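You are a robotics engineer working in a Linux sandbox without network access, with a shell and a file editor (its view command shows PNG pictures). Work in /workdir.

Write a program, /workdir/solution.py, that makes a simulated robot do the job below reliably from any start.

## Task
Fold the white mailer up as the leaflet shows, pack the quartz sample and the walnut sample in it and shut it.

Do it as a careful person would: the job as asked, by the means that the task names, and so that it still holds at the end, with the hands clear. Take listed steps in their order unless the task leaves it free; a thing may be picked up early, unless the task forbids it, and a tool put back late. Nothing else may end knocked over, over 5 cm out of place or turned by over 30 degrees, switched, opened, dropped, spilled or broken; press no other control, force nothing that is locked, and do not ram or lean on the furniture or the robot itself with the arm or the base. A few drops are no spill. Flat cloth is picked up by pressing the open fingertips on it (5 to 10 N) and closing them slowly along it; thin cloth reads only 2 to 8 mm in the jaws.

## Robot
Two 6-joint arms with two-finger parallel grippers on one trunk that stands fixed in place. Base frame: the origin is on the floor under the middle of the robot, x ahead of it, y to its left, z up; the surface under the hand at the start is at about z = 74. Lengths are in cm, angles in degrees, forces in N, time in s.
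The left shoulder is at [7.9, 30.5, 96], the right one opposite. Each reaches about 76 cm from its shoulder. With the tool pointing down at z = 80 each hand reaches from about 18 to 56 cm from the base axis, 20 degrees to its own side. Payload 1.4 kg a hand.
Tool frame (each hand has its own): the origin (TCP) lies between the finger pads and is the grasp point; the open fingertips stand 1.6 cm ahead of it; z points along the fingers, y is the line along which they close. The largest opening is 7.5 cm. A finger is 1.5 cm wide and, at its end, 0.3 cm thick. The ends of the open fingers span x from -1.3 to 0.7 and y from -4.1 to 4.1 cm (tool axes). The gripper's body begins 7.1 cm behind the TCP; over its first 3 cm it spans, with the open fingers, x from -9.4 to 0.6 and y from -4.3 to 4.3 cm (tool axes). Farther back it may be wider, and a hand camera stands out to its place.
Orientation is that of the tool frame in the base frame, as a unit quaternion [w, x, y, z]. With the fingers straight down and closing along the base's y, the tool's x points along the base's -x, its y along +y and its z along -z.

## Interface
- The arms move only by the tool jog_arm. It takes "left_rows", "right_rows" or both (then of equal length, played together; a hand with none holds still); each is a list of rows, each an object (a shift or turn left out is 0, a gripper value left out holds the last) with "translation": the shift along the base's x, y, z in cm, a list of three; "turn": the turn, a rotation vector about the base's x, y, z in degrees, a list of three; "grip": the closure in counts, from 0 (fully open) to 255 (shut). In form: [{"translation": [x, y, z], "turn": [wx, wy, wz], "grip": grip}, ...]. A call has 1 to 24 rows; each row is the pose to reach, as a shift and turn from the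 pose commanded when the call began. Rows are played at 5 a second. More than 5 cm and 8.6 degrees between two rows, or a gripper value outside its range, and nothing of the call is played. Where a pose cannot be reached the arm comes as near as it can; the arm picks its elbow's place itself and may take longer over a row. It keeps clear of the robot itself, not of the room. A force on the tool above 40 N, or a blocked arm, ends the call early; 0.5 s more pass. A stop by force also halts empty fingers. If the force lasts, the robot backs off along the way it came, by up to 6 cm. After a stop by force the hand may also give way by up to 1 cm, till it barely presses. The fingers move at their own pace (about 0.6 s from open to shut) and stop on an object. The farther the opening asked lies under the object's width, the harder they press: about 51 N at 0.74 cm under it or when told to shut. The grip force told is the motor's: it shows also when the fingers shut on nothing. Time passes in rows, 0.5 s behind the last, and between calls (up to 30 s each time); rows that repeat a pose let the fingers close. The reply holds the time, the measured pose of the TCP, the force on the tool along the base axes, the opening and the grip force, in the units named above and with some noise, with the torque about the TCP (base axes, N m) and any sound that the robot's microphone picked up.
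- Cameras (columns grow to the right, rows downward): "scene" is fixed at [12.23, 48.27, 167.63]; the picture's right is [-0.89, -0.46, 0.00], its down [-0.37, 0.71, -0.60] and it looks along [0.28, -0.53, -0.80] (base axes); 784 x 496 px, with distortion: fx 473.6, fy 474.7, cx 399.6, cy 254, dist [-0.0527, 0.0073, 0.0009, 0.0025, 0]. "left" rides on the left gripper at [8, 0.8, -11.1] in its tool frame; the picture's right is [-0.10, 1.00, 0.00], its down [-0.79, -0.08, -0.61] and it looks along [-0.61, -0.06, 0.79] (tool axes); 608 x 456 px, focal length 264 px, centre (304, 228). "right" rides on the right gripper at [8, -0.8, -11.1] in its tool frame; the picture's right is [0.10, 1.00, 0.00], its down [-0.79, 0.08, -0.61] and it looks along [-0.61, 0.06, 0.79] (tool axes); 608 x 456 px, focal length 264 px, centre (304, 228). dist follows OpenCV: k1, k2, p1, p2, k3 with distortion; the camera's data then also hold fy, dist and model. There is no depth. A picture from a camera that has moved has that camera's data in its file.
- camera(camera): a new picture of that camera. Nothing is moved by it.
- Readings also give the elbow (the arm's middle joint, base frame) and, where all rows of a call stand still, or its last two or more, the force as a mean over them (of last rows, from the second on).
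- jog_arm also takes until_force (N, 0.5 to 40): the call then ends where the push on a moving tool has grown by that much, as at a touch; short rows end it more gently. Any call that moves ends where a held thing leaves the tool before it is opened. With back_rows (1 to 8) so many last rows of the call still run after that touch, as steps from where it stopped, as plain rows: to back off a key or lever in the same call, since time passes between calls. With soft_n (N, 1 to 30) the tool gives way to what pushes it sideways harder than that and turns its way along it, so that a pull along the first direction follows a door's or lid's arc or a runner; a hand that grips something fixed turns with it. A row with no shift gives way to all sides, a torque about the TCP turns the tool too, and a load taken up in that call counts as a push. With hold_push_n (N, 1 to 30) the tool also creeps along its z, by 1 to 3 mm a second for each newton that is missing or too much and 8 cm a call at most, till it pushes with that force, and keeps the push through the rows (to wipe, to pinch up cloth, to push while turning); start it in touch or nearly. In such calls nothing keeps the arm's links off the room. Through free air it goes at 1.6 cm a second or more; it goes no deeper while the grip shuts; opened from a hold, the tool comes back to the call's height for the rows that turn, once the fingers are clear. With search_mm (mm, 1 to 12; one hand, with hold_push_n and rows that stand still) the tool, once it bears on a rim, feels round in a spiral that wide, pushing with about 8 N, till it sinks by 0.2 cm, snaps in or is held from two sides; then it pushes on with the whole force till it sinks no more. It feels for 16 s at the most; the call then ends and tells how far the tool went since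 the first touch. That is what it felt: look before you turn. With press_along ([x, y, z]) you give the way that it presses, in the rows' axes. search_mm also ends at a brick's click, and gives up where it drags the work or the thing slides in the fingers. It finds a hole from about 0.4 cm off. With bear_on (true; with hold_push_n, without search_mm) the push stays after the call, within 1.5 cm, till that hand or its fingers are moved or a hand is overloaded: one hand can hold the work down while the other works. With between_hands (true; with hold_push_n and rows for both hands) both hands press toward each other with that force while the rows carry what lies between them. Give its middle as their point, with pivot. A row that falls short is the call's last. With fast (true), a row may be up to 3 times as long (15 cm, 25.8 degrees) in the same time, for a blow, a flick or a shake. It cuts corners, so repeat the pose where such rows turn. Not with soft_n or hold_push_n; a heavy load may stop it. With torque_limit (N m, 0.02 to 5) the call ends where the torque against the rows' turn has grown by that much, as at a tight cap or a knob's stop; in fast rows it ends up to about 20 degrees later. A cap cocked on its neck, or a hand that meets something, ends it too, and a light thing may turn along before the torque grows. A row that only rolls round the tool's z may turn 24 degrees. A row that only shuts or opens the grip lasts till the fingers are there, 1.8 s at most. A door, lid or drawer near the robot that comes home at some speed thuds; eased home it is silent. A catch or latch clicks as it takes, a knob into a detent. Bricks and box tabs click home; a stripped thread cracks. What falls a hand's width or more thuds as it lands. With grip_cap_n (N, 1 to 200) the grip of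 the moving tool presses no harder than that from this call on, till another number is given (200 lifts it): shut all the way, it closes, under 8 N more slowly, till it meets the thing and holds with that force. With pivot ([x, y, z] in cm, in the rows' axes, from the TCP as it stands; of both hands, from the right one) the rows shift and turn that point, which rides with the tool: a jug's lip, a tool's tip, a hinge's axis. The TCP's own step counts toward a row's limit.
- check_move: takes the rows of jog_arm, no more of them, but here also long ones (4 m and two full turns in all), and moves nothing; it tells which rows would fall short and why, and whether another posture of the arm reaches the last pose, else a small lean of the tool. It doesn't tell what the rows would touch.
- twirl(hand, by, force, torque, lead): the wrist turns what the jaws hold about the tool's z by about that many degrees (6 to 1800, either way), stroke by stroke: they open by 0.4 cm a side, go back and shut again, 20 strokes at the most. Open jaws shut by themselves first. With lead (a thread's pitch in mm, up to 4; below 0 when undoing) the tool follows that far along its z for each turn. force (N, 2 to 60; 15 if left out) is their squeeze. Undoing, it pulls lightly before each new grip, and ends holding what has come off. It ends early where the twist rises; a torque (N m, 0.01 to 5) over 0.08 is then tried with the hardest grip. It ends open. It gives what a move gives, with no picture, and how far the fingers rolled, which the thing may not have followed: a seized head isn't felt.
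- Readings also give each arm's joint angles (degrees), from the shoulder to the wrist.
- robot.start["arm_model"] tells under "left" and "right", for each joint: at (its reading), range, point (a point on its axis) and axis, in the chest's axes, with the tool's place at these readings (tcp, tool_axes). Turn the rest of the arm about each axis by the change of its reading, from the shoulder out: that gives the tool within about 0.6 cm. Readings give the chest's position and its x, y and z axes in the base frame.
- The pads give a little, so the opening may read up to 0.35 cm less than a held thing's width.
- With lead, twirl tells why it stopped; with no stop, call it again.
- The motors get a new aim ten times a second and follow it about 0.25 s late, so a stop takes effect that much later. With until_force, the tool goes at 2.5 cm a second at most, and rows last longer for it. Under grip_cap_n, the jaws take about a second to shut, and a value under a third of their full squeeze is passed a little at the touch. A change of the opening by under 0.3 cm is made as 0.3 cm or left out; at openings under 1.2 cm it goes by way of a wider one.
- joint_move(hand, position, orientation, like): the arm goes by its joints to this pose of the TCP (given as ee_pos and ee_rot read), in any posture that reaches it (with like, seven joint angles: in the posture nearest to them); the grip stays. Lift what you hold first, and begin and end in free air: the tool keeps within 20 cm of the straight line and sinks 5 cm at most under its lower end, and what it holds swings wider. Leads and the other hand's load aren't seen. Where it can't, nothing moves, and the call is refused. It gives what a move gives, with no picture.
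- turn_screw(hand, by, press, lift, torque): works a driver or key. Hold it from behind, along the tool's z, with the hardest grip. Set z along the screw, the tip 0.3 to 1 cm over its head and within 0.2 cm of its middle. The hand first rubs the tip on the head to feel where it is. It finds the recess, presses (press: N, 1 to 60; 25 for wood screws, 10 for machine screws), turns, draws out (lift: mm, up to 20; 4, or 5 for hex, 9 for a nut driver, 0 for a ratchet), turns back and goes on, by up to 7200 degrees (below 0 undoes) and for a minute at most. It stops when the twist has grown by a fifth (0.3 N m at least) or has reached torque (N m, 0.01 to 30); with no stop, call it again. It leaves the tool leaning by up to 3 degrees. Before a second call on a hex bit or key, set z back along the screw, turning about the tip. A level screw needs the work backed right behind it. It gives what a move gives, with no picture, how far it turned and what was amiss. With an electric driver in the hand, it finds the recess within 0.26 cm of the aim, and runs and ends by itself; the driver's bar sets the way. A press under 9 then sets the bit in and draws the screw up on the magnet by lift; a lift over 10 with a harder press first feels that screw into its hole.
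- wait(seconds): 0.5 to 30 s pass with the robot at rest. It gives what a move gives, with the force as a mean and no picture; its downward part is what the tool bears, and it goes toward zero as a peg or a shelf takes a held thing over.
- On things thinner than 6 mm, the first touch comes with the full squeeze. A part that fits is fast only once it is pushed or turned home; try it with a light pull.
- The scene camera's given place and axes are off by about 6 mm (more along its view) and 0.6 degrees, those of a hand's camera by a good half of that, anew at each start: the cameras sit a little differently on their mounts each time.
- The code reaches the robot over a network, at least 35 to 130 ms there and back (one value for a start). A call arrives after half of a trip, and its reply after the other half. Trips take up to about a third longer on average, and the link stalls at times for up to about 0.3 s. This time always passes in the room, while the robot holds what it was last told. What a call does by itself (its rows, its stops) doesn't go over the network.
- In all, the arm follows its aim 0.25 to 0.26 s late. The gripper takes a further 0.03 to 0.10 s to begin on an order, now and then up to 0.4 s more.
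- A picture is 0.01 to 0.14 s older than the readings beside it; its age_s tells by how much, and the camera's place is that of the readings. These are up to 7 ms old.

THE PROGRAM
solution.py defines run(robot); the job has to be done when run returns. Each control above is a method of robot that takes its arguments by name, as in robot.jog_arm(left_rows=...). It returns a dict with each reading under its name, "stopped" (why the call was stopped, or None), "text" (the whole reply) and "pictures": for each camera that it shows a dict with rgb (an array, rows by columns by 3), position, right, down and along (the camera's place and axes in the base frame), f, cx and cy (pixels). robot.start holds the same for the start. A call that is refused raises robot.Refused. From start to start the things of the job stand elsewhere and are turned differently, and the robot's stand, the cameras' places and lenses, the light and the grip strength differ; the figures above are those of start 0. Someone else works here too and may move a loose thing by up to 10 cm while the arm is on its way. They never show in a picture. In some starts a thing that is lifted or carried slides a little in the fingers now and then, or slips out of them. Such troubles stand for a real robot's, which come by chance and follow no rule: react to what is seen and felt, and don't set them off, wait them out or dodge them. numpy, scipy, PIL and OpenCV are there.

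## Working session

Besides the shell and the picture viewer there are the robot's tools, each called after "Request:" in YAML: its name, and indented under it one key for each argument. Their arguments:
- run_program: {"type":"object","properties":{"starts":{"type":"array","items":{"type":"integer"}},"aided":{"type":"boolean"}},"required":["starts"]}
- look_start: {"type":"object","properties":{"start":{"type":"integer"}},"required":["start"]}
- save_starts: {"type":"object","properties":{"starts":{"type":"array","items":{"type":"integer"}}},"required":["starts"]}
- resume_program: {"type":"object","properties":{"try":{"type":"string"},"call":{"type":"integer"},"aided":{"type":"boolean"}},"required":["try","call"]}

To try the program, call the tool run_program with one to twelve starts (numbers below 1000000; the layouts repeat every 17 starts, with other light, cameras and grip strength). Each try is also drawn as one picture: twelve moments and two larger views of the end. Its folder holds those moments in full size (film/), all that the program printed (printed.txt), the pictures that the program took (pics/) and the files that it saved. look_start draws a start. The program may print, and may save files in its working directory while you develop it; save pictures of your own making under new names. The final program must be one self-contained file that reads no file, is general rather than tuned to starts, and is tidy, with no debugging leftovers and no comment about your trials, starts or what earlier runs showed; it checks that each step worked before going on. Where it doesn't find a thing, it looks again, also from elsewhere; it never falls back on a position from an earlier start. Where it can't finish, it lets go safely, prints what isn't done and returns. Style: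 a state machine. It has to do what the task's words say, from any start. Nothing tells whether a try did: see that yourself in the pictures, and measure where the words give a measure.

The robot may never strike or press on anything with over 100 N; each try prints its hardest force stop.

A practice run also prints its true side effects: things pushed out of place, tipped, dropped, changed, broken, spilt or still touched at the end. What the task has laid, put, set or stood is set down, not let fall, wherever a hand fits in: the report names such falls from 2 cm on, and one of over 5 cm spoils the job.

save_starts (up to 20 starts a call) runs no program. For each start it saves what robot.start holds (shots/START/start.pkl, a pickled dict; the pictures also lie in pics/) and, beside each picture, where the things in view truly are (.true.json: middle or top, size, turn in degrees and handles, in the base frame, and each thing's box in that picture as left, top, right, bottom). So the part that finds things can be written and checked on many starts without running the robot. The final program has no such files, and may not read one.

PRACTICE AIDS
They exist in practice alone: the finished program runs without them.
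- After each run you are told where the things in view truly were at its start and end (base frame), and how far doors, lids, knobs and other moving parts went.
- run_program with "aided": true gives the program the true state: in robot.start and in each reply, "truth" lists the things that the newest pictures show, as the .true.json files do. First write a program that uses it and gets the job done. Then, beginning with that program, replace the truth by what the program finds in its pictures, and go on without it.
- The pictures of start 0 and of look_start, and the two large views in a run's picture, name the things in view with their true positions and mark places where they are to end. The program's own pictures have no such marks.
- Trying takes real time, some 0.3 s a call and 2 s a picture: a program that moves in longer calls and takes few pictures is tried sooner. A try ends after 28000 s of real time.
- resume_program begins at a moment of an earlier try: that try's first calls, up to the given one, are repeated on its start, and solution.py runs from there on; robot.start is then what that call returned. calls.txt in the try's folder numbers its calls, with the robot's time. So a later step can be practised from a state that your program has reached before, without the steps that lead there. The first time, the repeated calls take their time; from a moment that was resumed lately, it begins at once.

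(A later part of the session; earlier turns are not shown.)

```bash
cd /workdir && cmp solution.py keep/final_v3.py && echo same && wc -l src/*.py
```

```text
same
   101 src/10_geo.py
   108 src/20_arm.py
   143 src/30_mailer.py
   251 src/40_see.py
   142 src/42_find.py
    73 src/45_room.py
   128 src/50_rig.py
   287 src/60_job.py
    47 src/61_slide.py
   159 src/62_samples.py
    69 src/65_drag.py
   198 src/70_walls.py
   193 src/75_sides.py
   166 src/80_lid.py
    85 src/85_run.py
  2150 total
```

```bash
cd /workdir && cat src/20_arm.py src/50_rig.py
```

```text
# ------------------------------------------------------------------ the arms

HANDS = ('left', 'right')
OWN_SIDE = {'left': 1, 'right': -1}
SHOULDER = {hand: pose((6, 30 * side, 96)) for hand, side in OWN_SIDE.items()}
ROBOT_DECK = (np.array([-20, -45, 81.0]), np.array([15.7, 45, 86.0]))
LINKS = np.array([(0, 0, 0), (2.0, 0, 0), (0, 0, 26.4), (0, 0, 25.23), (0, 0, 7.4), (0, 0, 0)])
JOINT_AXES = (Z, Y, Y, Y, -X, Z)
WRIST = np.array([-4.45, 0.0, -16.6])
JOINT_LOW = np.array([-148, -88, 10, -74.2, -88, -118])
JOINT_HIGH = np.array([148, 118, 161, 101.8, 88, 118])
BENT_ELBOW = 36
TIP = np.array([0, 0, 1.6])
HOME_JOINTS = np.array([0, 27.7, 88.4, 64, 0, 0])


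def other(hand):
    return HANDS[1 - HANDS.index(hand)]


def link_frames(shoulder, joints):
    """The frame of each link, and last that of the tool."""
    frames = [shoulder]
    for link, axis, angle in zip(LINKS, JOINT_AXES, joints):
        frames.append(frames[-1] @ pose(link, rotation(axis * angle)))
    return frames[1:] + [frames[-1] @ pose(-WRIST)]


def solve_joints(shoulder, tool):
    """The joint angles for a pose of the tool; the elbow is straight where that is too far."""
    tool = inverse(shoulder) @ tool
    wrist = carry(tool, WRIST)
    yaw = math.atan2(wrist[1], wrist[0])
    axes = rotation(-Z * math.degrees(yaw)) @ tool[:3, :3]
    side = math.asin(max(-1.0, min(1.0, axes[1, 2])))
    pitch = math.atan2(axes[0, 2], axes[2, 2]) % (2 * math.pi)
    across = np.array([math.cos(pitch), 0, -math.sin(pitch)])
    roll = math.atan2(-across @ axes[:, 1], across @ axes[:, 0])
    upper, fore, last = LINKS[2:5, 2]
    out = math.hypot(wrist[0], wrist[1]) - LINKS[1, 0] - last * math.sin(pitch)
    up = wrist[2] - last * math.cos(pitch)
    bend = math.acos(max(-1.0, min(1.0, (out ** 2 + up ** 2 - upper ** 2 - fore ** 2) / (2 * upper * fore))))
    lift = math.atan2(out, up) - math.atan2(fore * math.sin(bend), upper + fore * math.cos(bend))
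    return np.degrees([yaw, lift, bend, pitch - lift - bend, side, roll])


def joint_margin(joints):
    return float(min((joints - JOINT_LOW).min(), (JOINT_HIGH - joints).min()))


def sag(joints):
    """How far the arm's weight bends each joint beyond what its motor reads."""
    upper, fore, pitch = np.radians(np.cumsum(joints[1:4]))
    wrist = 1.8 * math.sin(pitch)
    elbow = wrist + 5.2 * math.sin(fore)
    sideways = math.cos(pitch) * math.sin(math.radians(joints[4]))
    return np.array([0, 0.038 * (elbow + 8.2 * math.sin(upper)), 0.03 * elbow, 0.3 * wrist, 0.37 * sideways, 0])


def make_balls():
    """Balls that together make up an arm: link (6 is the tool), finger's side or 0, middle and radius."""
    finger = [(0, 0.15, 1.15, 0.5), (-0.1, 0.25, 0.3, 0.65), (-1.2, 0.25, 0.1, 0.55), (-0.1, 0.4, -1.0, 0.8),
              (-1.4, 0.4, -1.0, 0.7), (-2.6, 0.4, -1.2, 0.6), (-0.3, 0.6, -2.6, 1.0), (-2.1, 0.6, -2.6, 0.9),
              (-3.9, 0.6, -2.7, 0.9), (-0.6, 1.0, -4.5, 1.3), (-3.2, 1.0, -4.5, 1.3), (-5.8, 1.0, -4.6, 1.2),
              (-0.3, 1.5, -6.0, 1.4), (-3.0, 1.3, -6.3, 1.4), (-5.5, 1.3, -6.3, 1.4), (-8.0, 1.3, -6.3, 1.4)]
    balls = [(6, side, x, side * y, z, r) for side in (1, -1) for x, y, z, r in finger]
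    balls += [(6, 0, x, y, -8.4, 1.6) for x in (-8, -5.6, -3.2, -0.8) for y in (-3, -1, 1, 3)]
    balls += [(6, 0, -0.5, y, -6.9, 1.3) for y in (-3, -1, 1, 3)]
    balls += [(6, 0, -4.45, 0, z, 3.2) for z in (-12, -15, -18)]
    balls += [(6, 0, x, 0, -12.5, 1.0) for x in (0, 2, 4, 6)] + [(6, 0, 8.7, 0, -12.3, 2.2)]
    balls += [(3, 0, x, 0, z, 3.5) for x, z in ((-3, 7.4), (-6, 7.4), (0, 3.5), (-4.5, 2.5), (0, 0))]
    balls += [(2, 0, -5.5 + k * 0.8, 0, 4 * k, 4.0) for k in range(6)] + [(1, 0, 0, 0, z, 4.5) for z in range(2, 30, 5)]
    balls = np.array(balls)
    return balls[:, 0].astype(int), balls[:, 1], balls[:, 2:5], balls[:, 5]


BALL_LINK, BALL_SIDE, BALL_MIDDLE, BALL_RADIUS = make_balls()


class Arm:
    """Where an arm truly is when it reads certain joint angles.

    Its errors are the offsets of the six readings, then the shift and the turn of its shoulder. In the
    middle of its reach the readings place the tool nearly right, whatever their offsets."""

    def __init__(self, hand, errors):
        self.offsets = errors[:6]
        self.shoulder = SHOULDER[hand] @ shifted(errors[6:] + (0, 0, 0, 0.13 * OWN_SIDE[hand], -0.77, 0))
        miss = self.tool(HOME_JOINTS) - link_frames(SHOULDER[hand], HOME_JOINTS)[6]
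        self.shoulder[:3, 3] += 0.09 * Z - 0.86 * (miss[:3, 3] - errors[6:9])

    def frames(self, joints):
        return link_frames(self.shoulder, joints + self.offsets + sag(joints))

    def tool(self, joints):
        return self.frames(joints)[6]

    def joints(self, tool):
        true = solve_joints(self.shoulder, tool)
        return true - self.offsets - sag(true - self.offsets)

    def balls(self, joints, opening):
        """The middles of the arm's balls."""
        frames = np.array(self.frames(joints))[BALL_LINK]
        local = BALL_MIDDLE + np.outer(BALL_SIDE, Y) * opening / 2
        return np.einsum('nij,nj->ni', frames[:, :3, :3], local) + frames[:, :3, 3]


# ------------------------------------------------------------------ moving

SHUT, OPEN = 0.0, 7.5


class Setback(Exception):
    """A step did not go as it should."""


def quaternion_axes(quaternion):
    w, *vector = unit(quaternion)
    size = np.linalg.norm(vector)
    return rotation(np.array(vector) / (size + 1e-12) * math.degrees(2 * math.atan2(size, w)))


class Rig:
    """Moves the hands to true poses, whatever their readings' errors, and takes pictures."""

    def __init__(self, robot):
        self.robot = robot
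        self.reply = robot.start
        self.calibration = Calibration()
        self.command = {hand: self.reading(hand) for hand in HANDS}
        self.target = {hand: self.tool(hand) for hand in HANDS}
        self.jaws = {hand: OPEN for hand in HANDS}
        self.holding = set()
        self.heard = []
        self.woods = {camera: [wood_blueness(robot.start['pictures'][camera]['rgb'])] for camera in CAMERAS}

    def recalibrate(self, calibration):
        self.calibration = calibration
        self.target = {hand: self.tool(hand) for hand in HANDS}

    def arm(self, hand):
        return self.calibration.arms[hand]

    def reading(self, hand):
        return pose(self.reply[hand + '_ee_pos'], quaternion_axes(self.reply[hand + '_ee_rot']))

    def joints(self, hand):
        return solve_joints(SHOULDER[hand], self.reading(hand))

    def tool(self, hand):
        return self.arm(hand).tool(self.joints(hand))

    def strain(self, hand):
        """How far the fingertips are told to go beyond where they are."""
        return carry(self.target[hand], TIP) - carry(self.tool(hand), TIP)

    def opening(self, hand):
        return self.reply[hand + '_opening']

    def force(self, hand):
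        return np.array(self.reply[hand + '_contact_force'], float)

    def as_command(self, hand, tool):
        return link_frames(SHOULDER[hand], self.arm(hand).joints(tool))[6]

    def as_row(self, hand, command, opening):
        start = self.command[hand]
        return {'translation': (command[:3, 3] - start[:3, 3]).tolist(),
                'turn': rotation_vector(command[:3, :3] @ start[:3, :3].T).tolist(),
                'grip': int(round(255 * (1 - opening / OPEN)))}

    def reachable(self, hand, path):
        """How many poses of a path the robot would take a hand through before it falls short."""
        rows = [self.as_row(hand, self.as_command(hand, tool), self.jaws[hand]) for tool in path]
        short = re.search(r'would fall short: rows? (\d+)', self.robot.check_move(**{hand + '_rows': rows})['text'])
        return int(short[1]) - 1 if short else len(path)

    def move(self, paths, jaws=None, step=3.0, turn=7.5, rest=0, **options):
        """Take the hands through their lists of poses together; False if that was cut short.

        jaws gives for a hand its opening, or one for each pose."""
        jaws = jaws or {}
        paths = {hand: [self.target[hand]] for hand in jaws if hand not in paths} | paths
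        count = max(map(len, paths.values()))
        paths = {hand: [self.target[hand], *path] + path[-1:] * (count - len(path)) for hand, path in paths.items()}
        widths = {hand: np.broadcast_to(jaws.get(hand, self.jaws[hand]), count) for hand in paths}
        rows = {hand: [] for hand in paths}
        for k in range(count):
            gaps = np.array([apart(path[k], path[k + 1]) for path in paths.values()])
            parts = max(1, math.ceil((gaps / (step, turn)).max() - 1e-3))
            for hand, path in paths.items():
                before = widths[hand][max(k - 1, 0)]
                rows[hand] += [(between(path[k], path[k + 1], share), before + share * (widths[hand][k] - before))
                               for share in np.arange(1, parts + 1) / parts]
        rows = {hand: row + row[-1:] * rest for hand, row in rows.items()}
        total = len(next(iter(rows.values())))
        return all(self.jog({hand: row[k:k + 22] for hand, row in rows.items()}, options) for k in range(0, total, 22))

    def jog(self, rows, options):
        commands = {hand: [self.as_command(hand, tool) for tool, _ in row] for hand, row in rows.items()}
        lead = max((np.array(apart(self.command[h], commands[h][0])) / (4.9, 8.4)).max() for h in rows)
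        arguments = {}
        for hand, row in rows.items():
            start = self.command[hand]
            extra = [between(start, commands[hand][0], k / math.ceil(lead)) for k in range(1, math.ceil(lead))]
            widths = [row[0][1]] * len(extra) + [width for _, width in row]
            arguments[hand + '_rows'] = [self.as_row(hand, *aim) for aim in zip(extra + commands[hand], widths)]
        self.reply = self.robot.jog_arm(**arguments, **options)
        self.heard += re.findall(r'\w+', self.reply.get('heard', ''))
        stopped = self.reply['stopped'] or ''
        cut_short = bool(stopped) or any('reach' in key for key in self.reply)
        idle = {hand: [(self.target[hand], self.jaws[hand])] for hand in HANDS if hand not in rows}
        for hand, row in rows.items():
            self.command[hand], (self.target[hand], self.jaws[hand]) = commands[hand][-1], row[-1]
        for hand in HANDS:
            if 'now the measured one' in stopped or cut_short and hand in rows:
                self.command[hand], self.target[hand] = self.reading(hand), self.tool(hand)
        brushed = re.search(r'row (\d+) \((\w+) hand\): the held thing left', stopped)
        if brushed and brushed[2] not in self.holding:
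            done = max(0, int(brushed[1]) - 1 - len(extra))
            return (not idle or self.jog(idle, {})) and self.jog({hand: row[done:] for hand, row in rows.items()}, options)
        return not cut_short

    def wait(self, seconds):
        self.reply = self.robot.wait(seconds=seconds)

    def look(self, camera):
        return self.view(camera, self.robot.camera(camera=camera)['pictures'][camera])

    def view(self, camera, picture):
        joints, openings = ({hand: read(hand) for hand in HANDS} for read in (self.joints, self.opening))
        self.woods[camera].append(wood_blueness(picture['rgb']))
        return View(camera, picture, joints, openings, np.percentile(self.woods[camera], 35)).place(self.calibration)
```

```bash
cd /workdir && cat src/60_job.py src/65_drag.py
```

```text
# ------------------------------------------------------------------ the job

EYE, SIGHT = np.array([8, 0, -11.1]), unit((-0.36, 0, 0.93))
BEARINGS = ((90, 110, 70, 130, 160), (150, 170, 130), (55, 70, 40))


def leaning(toward, lean, camera):
    """The tool's axes with its wrist leaning toward one heading and its camera on the side of another."""
    c, s = cos_sin(lean)
    return axes_from(-c * Z - s * heading(toward), heading(camera))


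def toward_shoulder(hand, point):
    return math.degrees(math.atan2(*(SHOULDER[hand][:3, 3] - point)[1::-1]))


def moved(tool, shift):
    return pose(tool[:3, 3] + shift, tool[:3, :3])


def raised(tool, height):
    return moved(tool, height * Z)


def withdrawn(tool, distance):
    return tool @ pose(-distance * Z)


class Stance:
    """Poses of a hand, given in the mailer's frame, mirrored in x if asked, with heights above its underside."""

    def __init__(self, mailer, mirror=1):
        self.origin = carry(mailer.frame, -Z * CARD / 2)
        self.axes = mailer.frame[:3, :3] * (mirror, 1, 1)

    def point(self, place):
        return self.origin + self.axes @ place

    def local(self, point):
        return self.axes.T @ (point - self.origin)

    def hand(self, tip, lean=(0, 0), camera=180):
        """The fingertips at tip, the wrist leaning toward +x and +y by lean, the camera on the side of that heading."""
        axes = axes_from(-self.axes @ [*np.tan(np.radians(lean)), 1], self.axes @ heading(camera))
        return pose(self.point(tip) - axes @ TIP, axes)


def by_finger(tool, opening, side):
    """The pose of open jaws whose finger toward side stands where the tool's shut fingers stood."""
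    return tool @ pose(-np.sign(tool[:3, 1] @ side) * opening / 2 * Y)


def behind(angle, radius, gap=0.45):
    """Where, across a crease and above the bench, a fingertip pushes its flap to this angle."""
    c, s = cos_sin(angle)
    return radius * c + gap * s, CARD / 2 + radius * s - gap * c


class Worker:
    """What is known of the bench, and the motions and looks that all steps share."""

    def __init__(self, robot):
        self.rig = Rig(robot)
        self.mailer = None
        self.edge = None
        self.clutter = distance_map(GRID[..., 0] > 57)
        self.samples = {}
        self.packed = []
        self.locked = set()
        self.exacting = False
        self.lookouts = itertools.cycle([[(38, 40), (40, 14)], [(32, 44), (46, 28)], [(44, 44), (32, 24)]])
        self.holding = self.rig.holding

    def room(self, hand, mailer=None):
        rig, mate = self.rig, other(hand)
        return Room(rig.arm(hand), rig.opening(hand), rig.arm(mate).balls(rig.joints(mate), rig.opening(mate)),
                    mailer or self.mailer, self.samples.values(), self.clutter)

    def merit(self, hand, path, mailer=None, fingers=False):
        """How roomy a list of poses is, for the joints and for the arm; the fingers count only if asked."""
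        postures = [self.rig.arm(hand).joints(tool) for tool in path]
        return min(min(map(joint_margin, postures)) / 4, self.room(hand, mailer).clearance(postures, fingers).min())

    def go(self, hand, tool, opening=None):
        """Bring a hand to a pose by a clear way."""
        rig, room = self.rig, self.room(hand)
        opening = rig.jaws[hand] if opening is None else opening
        room.opening = max(room.opening, opening)
        goal = room.arm.joints(tool)
        way = joint_margin(goal) > 0 and (room.way(rig.joints(hand), goal, 2.0) or room.way(rig.joints(hand), goal, 0.8))
        if not way:
            raise Setback(f'the {hand} hand finds no clear way')
        path = [room.arm.tool(joints) for a, b in zip(way, way[1:])
                for joints in np.linspace(a, b, int(joint_span(a, b) / 6) + 2)[1:]]
        self.move({hand: path}, {hand: opening}, step=4, rest=1)

    def move(self, paths, jaws=None, **options):
        if not self.rig.move(paths, jaws, **options):
            raise Setback('a move was cut short')

    def grip_on(self, hand, panel='front'):
        """For a hand that pinches a panel, the function that gives its pose for each state of the mailer."""
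        grip = inverse(self.mailer.frames()[panel]) @ self.rig.tool(hand)
        grip = pose(grip[:3, 3] * (1, 1, 0), axes_from(grip[:3, 2] * (1, 1, 0), grip[:3, 0] * (1, 1, 0)))
        return lambda mailer, angle: mailer.folded({panel: angle}).frames()[panel] @ grip

    def bear_down(self, hand, tool, newtons):
        """Aim a hand deeper and deeper below a pose till it presses that hard; the depth that this took."""
        self.move({hand: [tool]}, rest=2)
        friction = min(4.0, self.rig.force(hand)[2])
        for depth in np.arange(0.4, 1.5, 0.2):
            if not self.rig.move({hand: [raised(tool, -depth)]}, rest=2) or self.rig.force(hand)[2] - friction > newtons - 2:
                break
        return depth

    def feel_down(self, hand):
        """Lower a hand till it touches something; the height of its fingertips above the bench."""
        def height():
            return carry(self.rig.tool(hand), TIP)[2] - BENCH
        self.rig.move({hand: [raised(self.rig.tool(hand), -height())]}, step=0.4, until_force=9)
        return height()

    def let_go(self, hand, opening=3.0, distance=5.0):
        self.holding.discard(hand)
        self.move({}, {hand: opening}, rest=2)
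        self.move({hand: [withdrawn(self.rig.target[hand], distance)]}, step=1.5)

    def park(self, hand):
        side = OWN_SIDE[hand]
        self.go(hand, pose((26, side * 44, 94), leaning(0, 0, 180 + side * 35)))

    def overlook(self, hand, point, opening=None, bearings=BEARINGS[0]):
        """Hold a hand above its side of the bench, its camera toward a point."""
        side, tools = OWN_SIDE[hand], []
        for lean, bearing, far in itertools.product((15, 25, 5, 38, 50), bearings, (34, 30, 38)):
            axes = leaning(side * bearing, lean, side * bearing)
            tools.append(pose(point - far * axes @ SIGHT - axes @ EYE, axes))
        tools = [tool for tool in tools if self.rig.arm(hand).joints(tool)[2] > BENT_ELBOW] or tools
        self.go(hand, max(tools, key=lambda tool: min(2.5, self.merit(hand, [tool], fingers=True))), opening)

    def look(self):
        return [self.rig.look(camera) for camera in CAMERAS]

    def survey(self, creases=None, hands=HANDS):
        """Observe the mailer with the free hands held above it, if need be from other sides."""
        for bearings, span in zip(BEARINGS, (10, 14, 30)):
            for hand in hands:
                if hand not in self.holding:
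                    self.overlook(hand, self.mailer.centre + 3 * Z, bearings=bearings)
            try:
                return self.observe(self.look(), creases, span=span)
            except Setback:
                if bearings is BEARINGS[-1]:
                    raise

    def observe(self, views, creases=None, guesses=None, span=10):
        """Fit the mailer to pictures, and search within span of its place if it is not there.

        creases names those that may have changed, singly or in groups, each with the angles that are worth a try."""
        creases = {(names,) if names in PANELS else names: angles for names, angles in (creases or {}).items()}
        spread = {name: 8.0 if name in sum(creases, ()) else 1.0 * (abs(angle) > 5)
                  for name, angle in self.mailer.angles.items()}

        def best_of(mailers, **options):
            box = HELD if guesses and self.holding else ON_BENCH
            return max((Fit(views, mailer, self.rig.calibration, box, spread, **options) for mailer in mailers),
                       key=lambda fit: fit.score)

        def refined(mailers):
            fit = best_of(mailers)
            for names, angles in creases.items():
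                angles = angles or fit.mailer.angles[names[0]] + np.array([-7, 7])
                fit = best_of([fit.mailer] + [fit.mailer.folded(dict.fromkeys(names, angle)) for angle in angles])
            return fit
        fit = refined(guesses or [self.mailer.level()])
        for yaws in ((0,), (-40, -20, 20, 40)):
            if fit.share() < 0.5 and not self.holding:
                around = [self.mailer.level().moved(shifted((x, y, 0, 0, 0, yaw)))
                          for x, y in itertools.product(range(-span, span + 1, 4), repeat=2) for yaw in yaws]
                fit = max(fit, refined([best_of(around, reaches=(30, 20, 12, 6)).mailer]), key=lambda fit: fit.score)
        self.fit = fit  # dev
        self.trace('seen')
        if fit.share() < 0.42:
            raise Setback('the mailer does not look as it should')
        self.mailer = fit.mailer

    def confirm(self):
        """Make sure, just before touching it, that the mailer is still where it was."""
        before = self.mailer
        self.observe(self.look())
        if not self.lies_at(before, 1, 4):
            raise Setback('the mailer is no longer where it was')
        self.mailer = before

    def lies_at(self, place, distance, angle):
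        return bool((np.array(apart(self.mailer.level().frame, place.level().frame)) < (distance, angle)).all())


class Explorer(Worker):
    """Finds what is on the bench, and the robot's own errors."""

    def look_round(self, spots):
        views = []
        for x, y in spots:
            for hand in HANDS:
                self.overlook(hand, np.array([x, OWN_SIDE[hand] * y, BENCH]), OPEN)
            views += [self.rig.look(hand) for hand in HANDS]
        return views

    def covered(self):
        """The cells of the map on and just round the mailer."""
        return distance_map(footprint(self.mailer.outlines().values())) < 1.5

    def viewpoints(self, hand, count):
        """Roomy poses, as unlike as may be, from which a hand's camera sees the blank past its fingers."""
        random, room, postures = np.random.default_rng(1), self.room(hand), []
        for _ in range(900):
            axes = leaning(random.uniform(0, 360), random.uniform(0, 60), random.uniform(0, 360))
            sight = axes @ SIGHT
            tool = pose(carry(self.mailer.frame, 2 * Y) - sight * random.uniform(23, 30) - axes @ EYE, axes)
            joints = room.arm.joints(tool)
            easy = joint_margin(joints) > 8 and joints[2] > BENT_ELBOW
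            if sight[2] < -0.55 and easy and room.clearance([joints])[0] > 3.5:
                postures.append(joints)
        if len(postures) <= count:
            raise Setback(f'the {hand} hand cannot look at the blank')
        spread, chosen = np.array(postures) * (2, 1, 1, 1, 2, 0.5), [0]
        while len(chosen) <= count:
            chosen.append(int(np.linalg.norm(spread[:, None] - spread[chosen], axis=2).min(1).argmax()))
        return [room.arm.tool(postures[k]) for k in sorted(chosen[1:], key=lambda k: postures[k][5])]

    def calibrate(self):
        """Learn the errors of joints and cameras from pictures of the flat blank."""
        rig, views = self.rig, []
        self.park(HANDS[1])
        for hand in HANDS:
            for tool in self.viewpoints(hand, 8):
                self.go(hand, tool, OPEN)
                rig.wait(0.5)
                views.append(rig.look(hand))
            self.park(hand)
        views.append(rig.look('scene'))
        fit = fit_calibration(views)
        self.fit = fit  # dev
        self.trace('seen')
        if fit.share() < 0.75:
            raise Setback('the pictures of the blank do not agree')
        self.mailer = fit.mailer
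        rig.recalibrate(fit.calibration)
        return views

    def samples_in(self, views):
        """The samples that pictures show on the open bench."""
        off_bench = (GRID[..., 0] < self.edge + 0.5) | (GRID[..., 0] > 75) | (np.abs(GRID[..., 1]) > 66)
        views = [view.without(self.mailer.outlines().values()) for view in views]
        return find_samples(views, (self.clutter < 3) | off_bench)

    def explore(self):
        spots = next(self.lookouts)
        views = self.look_round(spots) + [self.rig.look('scene')]
        self.mailer = find_blank(views)
        self.clutter = distance_map(find_clutter(views, self.covered()))
        more = self.calibrate()
        views = [view.place(self.rig.calibration) for view in views]
        self.clutter = distance_map(find_clutter(views + more, self.covered()))
        self.edge = find_edge([view for view in views + more if view.camera in HANDS], self.covered())
        if self.edge is None:
            raise Setback("the bench's edge does not show")
        self.note_samples(views)

    def note_samples(self, views):
        """Give each hand the plainest sample on its side of the mailer, looking from elsewhere while one is in doubt."""
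        plainest = {hand: 0.25 for hand in HANDS if hand not in self.packed}
        for attempt in range(3):
            if attempt:
                views = self.look_round(next(self.lookouts)) + [self.rig.look('scene')]
            for plainness, frame in self.samples_in(views):
                hand = 'left' if frame[1, 3] > self.mailer.centre[1] else 'right'
                self.trace(f'*candidate {frame[:2, 3]} {yaw_of(frame):.0f} {plainness:.2f} edge {self.edge:.1f}', ())
                if plainness > plainest.get(hand, np.inf):
                    plainest[hand], self.samples[hand] = plainness, frame
            if min(plainest.values()) > 0.5:
                return
        if min(plainest.values()) == 0.25:
            raise Setback('a sample is not to be seen')


BLANK_MIDDLE = np.array([0, 5.0, 0])
PRESS_SPOTS = np.array([(x, y, 0.0) for x, y in both_halves(
    [(4, -9.3), (12, -8.6), (13.2, -3), (13.2, 3), (19.5, -2), (19.5, 2), (12, 8.6), (11.2, 17.8), (4, 19), (3.5, 25.5)])])
CREEP = 1.15


class Dragger(Worker):
    """Slides the flat blank about under two fingertips."""

    def drag_blank(self):
        """Slide the blank to the open middle of the bench, turn it there, and slide a side flap out over the edge."""
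        goal = Mailer.lying(self.edge + 11.7, np.interp(self.edge, (21, 22, 32), (18, 14, 11)), 181)
        clearing = np.array([max(38, self.edge + 13), 7, goal.centre[2]])
        for _ in range(12):
            for hand in HANDS:
                self.overlook(hand, carry(self.mailer.frame, BLANK_MIDDLE))
            views = self.look()
            self.observe(views, guesses=[self.mailer.level(), Mailer(find_blank(views).frame, self.mailer.angles)])
            middle, turn = carry(self.mailer.frame, BLANK_MIDDLE), wrap(goal.yaw - self.mailer.yaw)
            shift = carry(goal.frame, BLANK_MIDDLE) - middle
            if abs(goal.centre[0] - self.mailer.centre[0]) < 1.1 and abs(shift[1]) < 2.5 and abs(turn) < 5:
                return
            if abs(turn) > 25:
                shift = clearing - middle
                turn = turn if np.linalg.norm(shift) < 8 else 0
            shift = shift * 16 / max(16.0, np.linalg.norm(shift))
            turn = np.clip(turn, -52, 52)
            self.stroke(middle, CREEP * shift, CREEP * turn)
            self.mailer = Mailer(pose(shift) @ turned(Z, middle, turn) @ self.mailer.frame, self.mailer.angles)
        raise Setback('the blank will not slide into place')

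    def stroke_path(self, hand, middle, shift, turn):
        """The way of one hand's fingertips, on a flap well out to its side."""
        ideal, plans = middle + 16 * OWN_SIDE[hand] * heading(90 - turn / 2), []
        flat = PRESS_SPOTS[((PRESS_SPOTS[:, 1] < FLOOR_Y) | (self.mailer.angles['back'] < 8))
                           & ((PRESS_SPOTS[:, 1] > -FLOOR_Y) | (self.mailer.angles['front'] < 8))]
        for spot in sorted(carry(self.mailer.frame, flat), key=lambda p: np.linalg.norm(p - ideal))[:5]:
            tips = [carry(turned(Z, middle, share * turn), spot) + share * shift for share in np.linspace(0, 1, 6)]
            for lean in (12, 25, 40):
                path = []
                for tip in tips:
                    toward = toward_shoulder(hand, tip)
                    axes = leaning(toward - 25 * OWN_SIDE[hand], lean, toward)
                    path.append(pose((*tip[:2], BENCH - 0.2) - axes @ TIP, axes))
                inside = min(tip[0] for tip in tips) - self.edge - 1
                plans.append((min(2.0, inside, self.merit(hand, path)), path))
        return max(plans, key=lambda plan: plan[0])[1]

    def stroke(self, middle, shift, turn):
        """Press two fingertips on the blank and lead them on, aiming beyond by as much as the arms give way."""
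        rig, paths = self.rig, {}
        for hand in HANDS:
            paths[hand] = self.stroke_path(hand, middle, shift, turn)
            self.go(hand, raised(paths[hand][0], 3), SHUT)
        self.move({hand: [raised(path[0], 1.2), path[0], path[0]] for hand, path in paths.items()}, step=1)
        self.trace('pressed')
        going = rig.move({hand: path[1:] for hand, path in paths.items()}, step=1.5)
        for _ in range(4):
            short = {hand: (carry(path[-1], TIP) - carry(rig.tool(hand), TIP)) * (1, 1, 0) for hand, path in paths.items()}
            self.trace(f'short {list(short.values())}')
            if not going or max(map(np.linalg.norm, short.values())) < 0.7:
                break
            if max(np.linalg.norm(rig.strain(hand)) for hand in HANDS) > 5:
                break
            going = rig.move({hand: [moved(rig.target[hand], short[hand])] for hand in HANDS}, step=0.6, rest=1)
        ends = {hand: moved(rig.target[hand], -rig.strain(hand) * (1, 1, 0)) for hand in HANDS}
        self.move({hand: [raised(end, 0.3), raised(end, 1), raised(end, 3)] for hand, end in ends.items()}, step=1.2)
```

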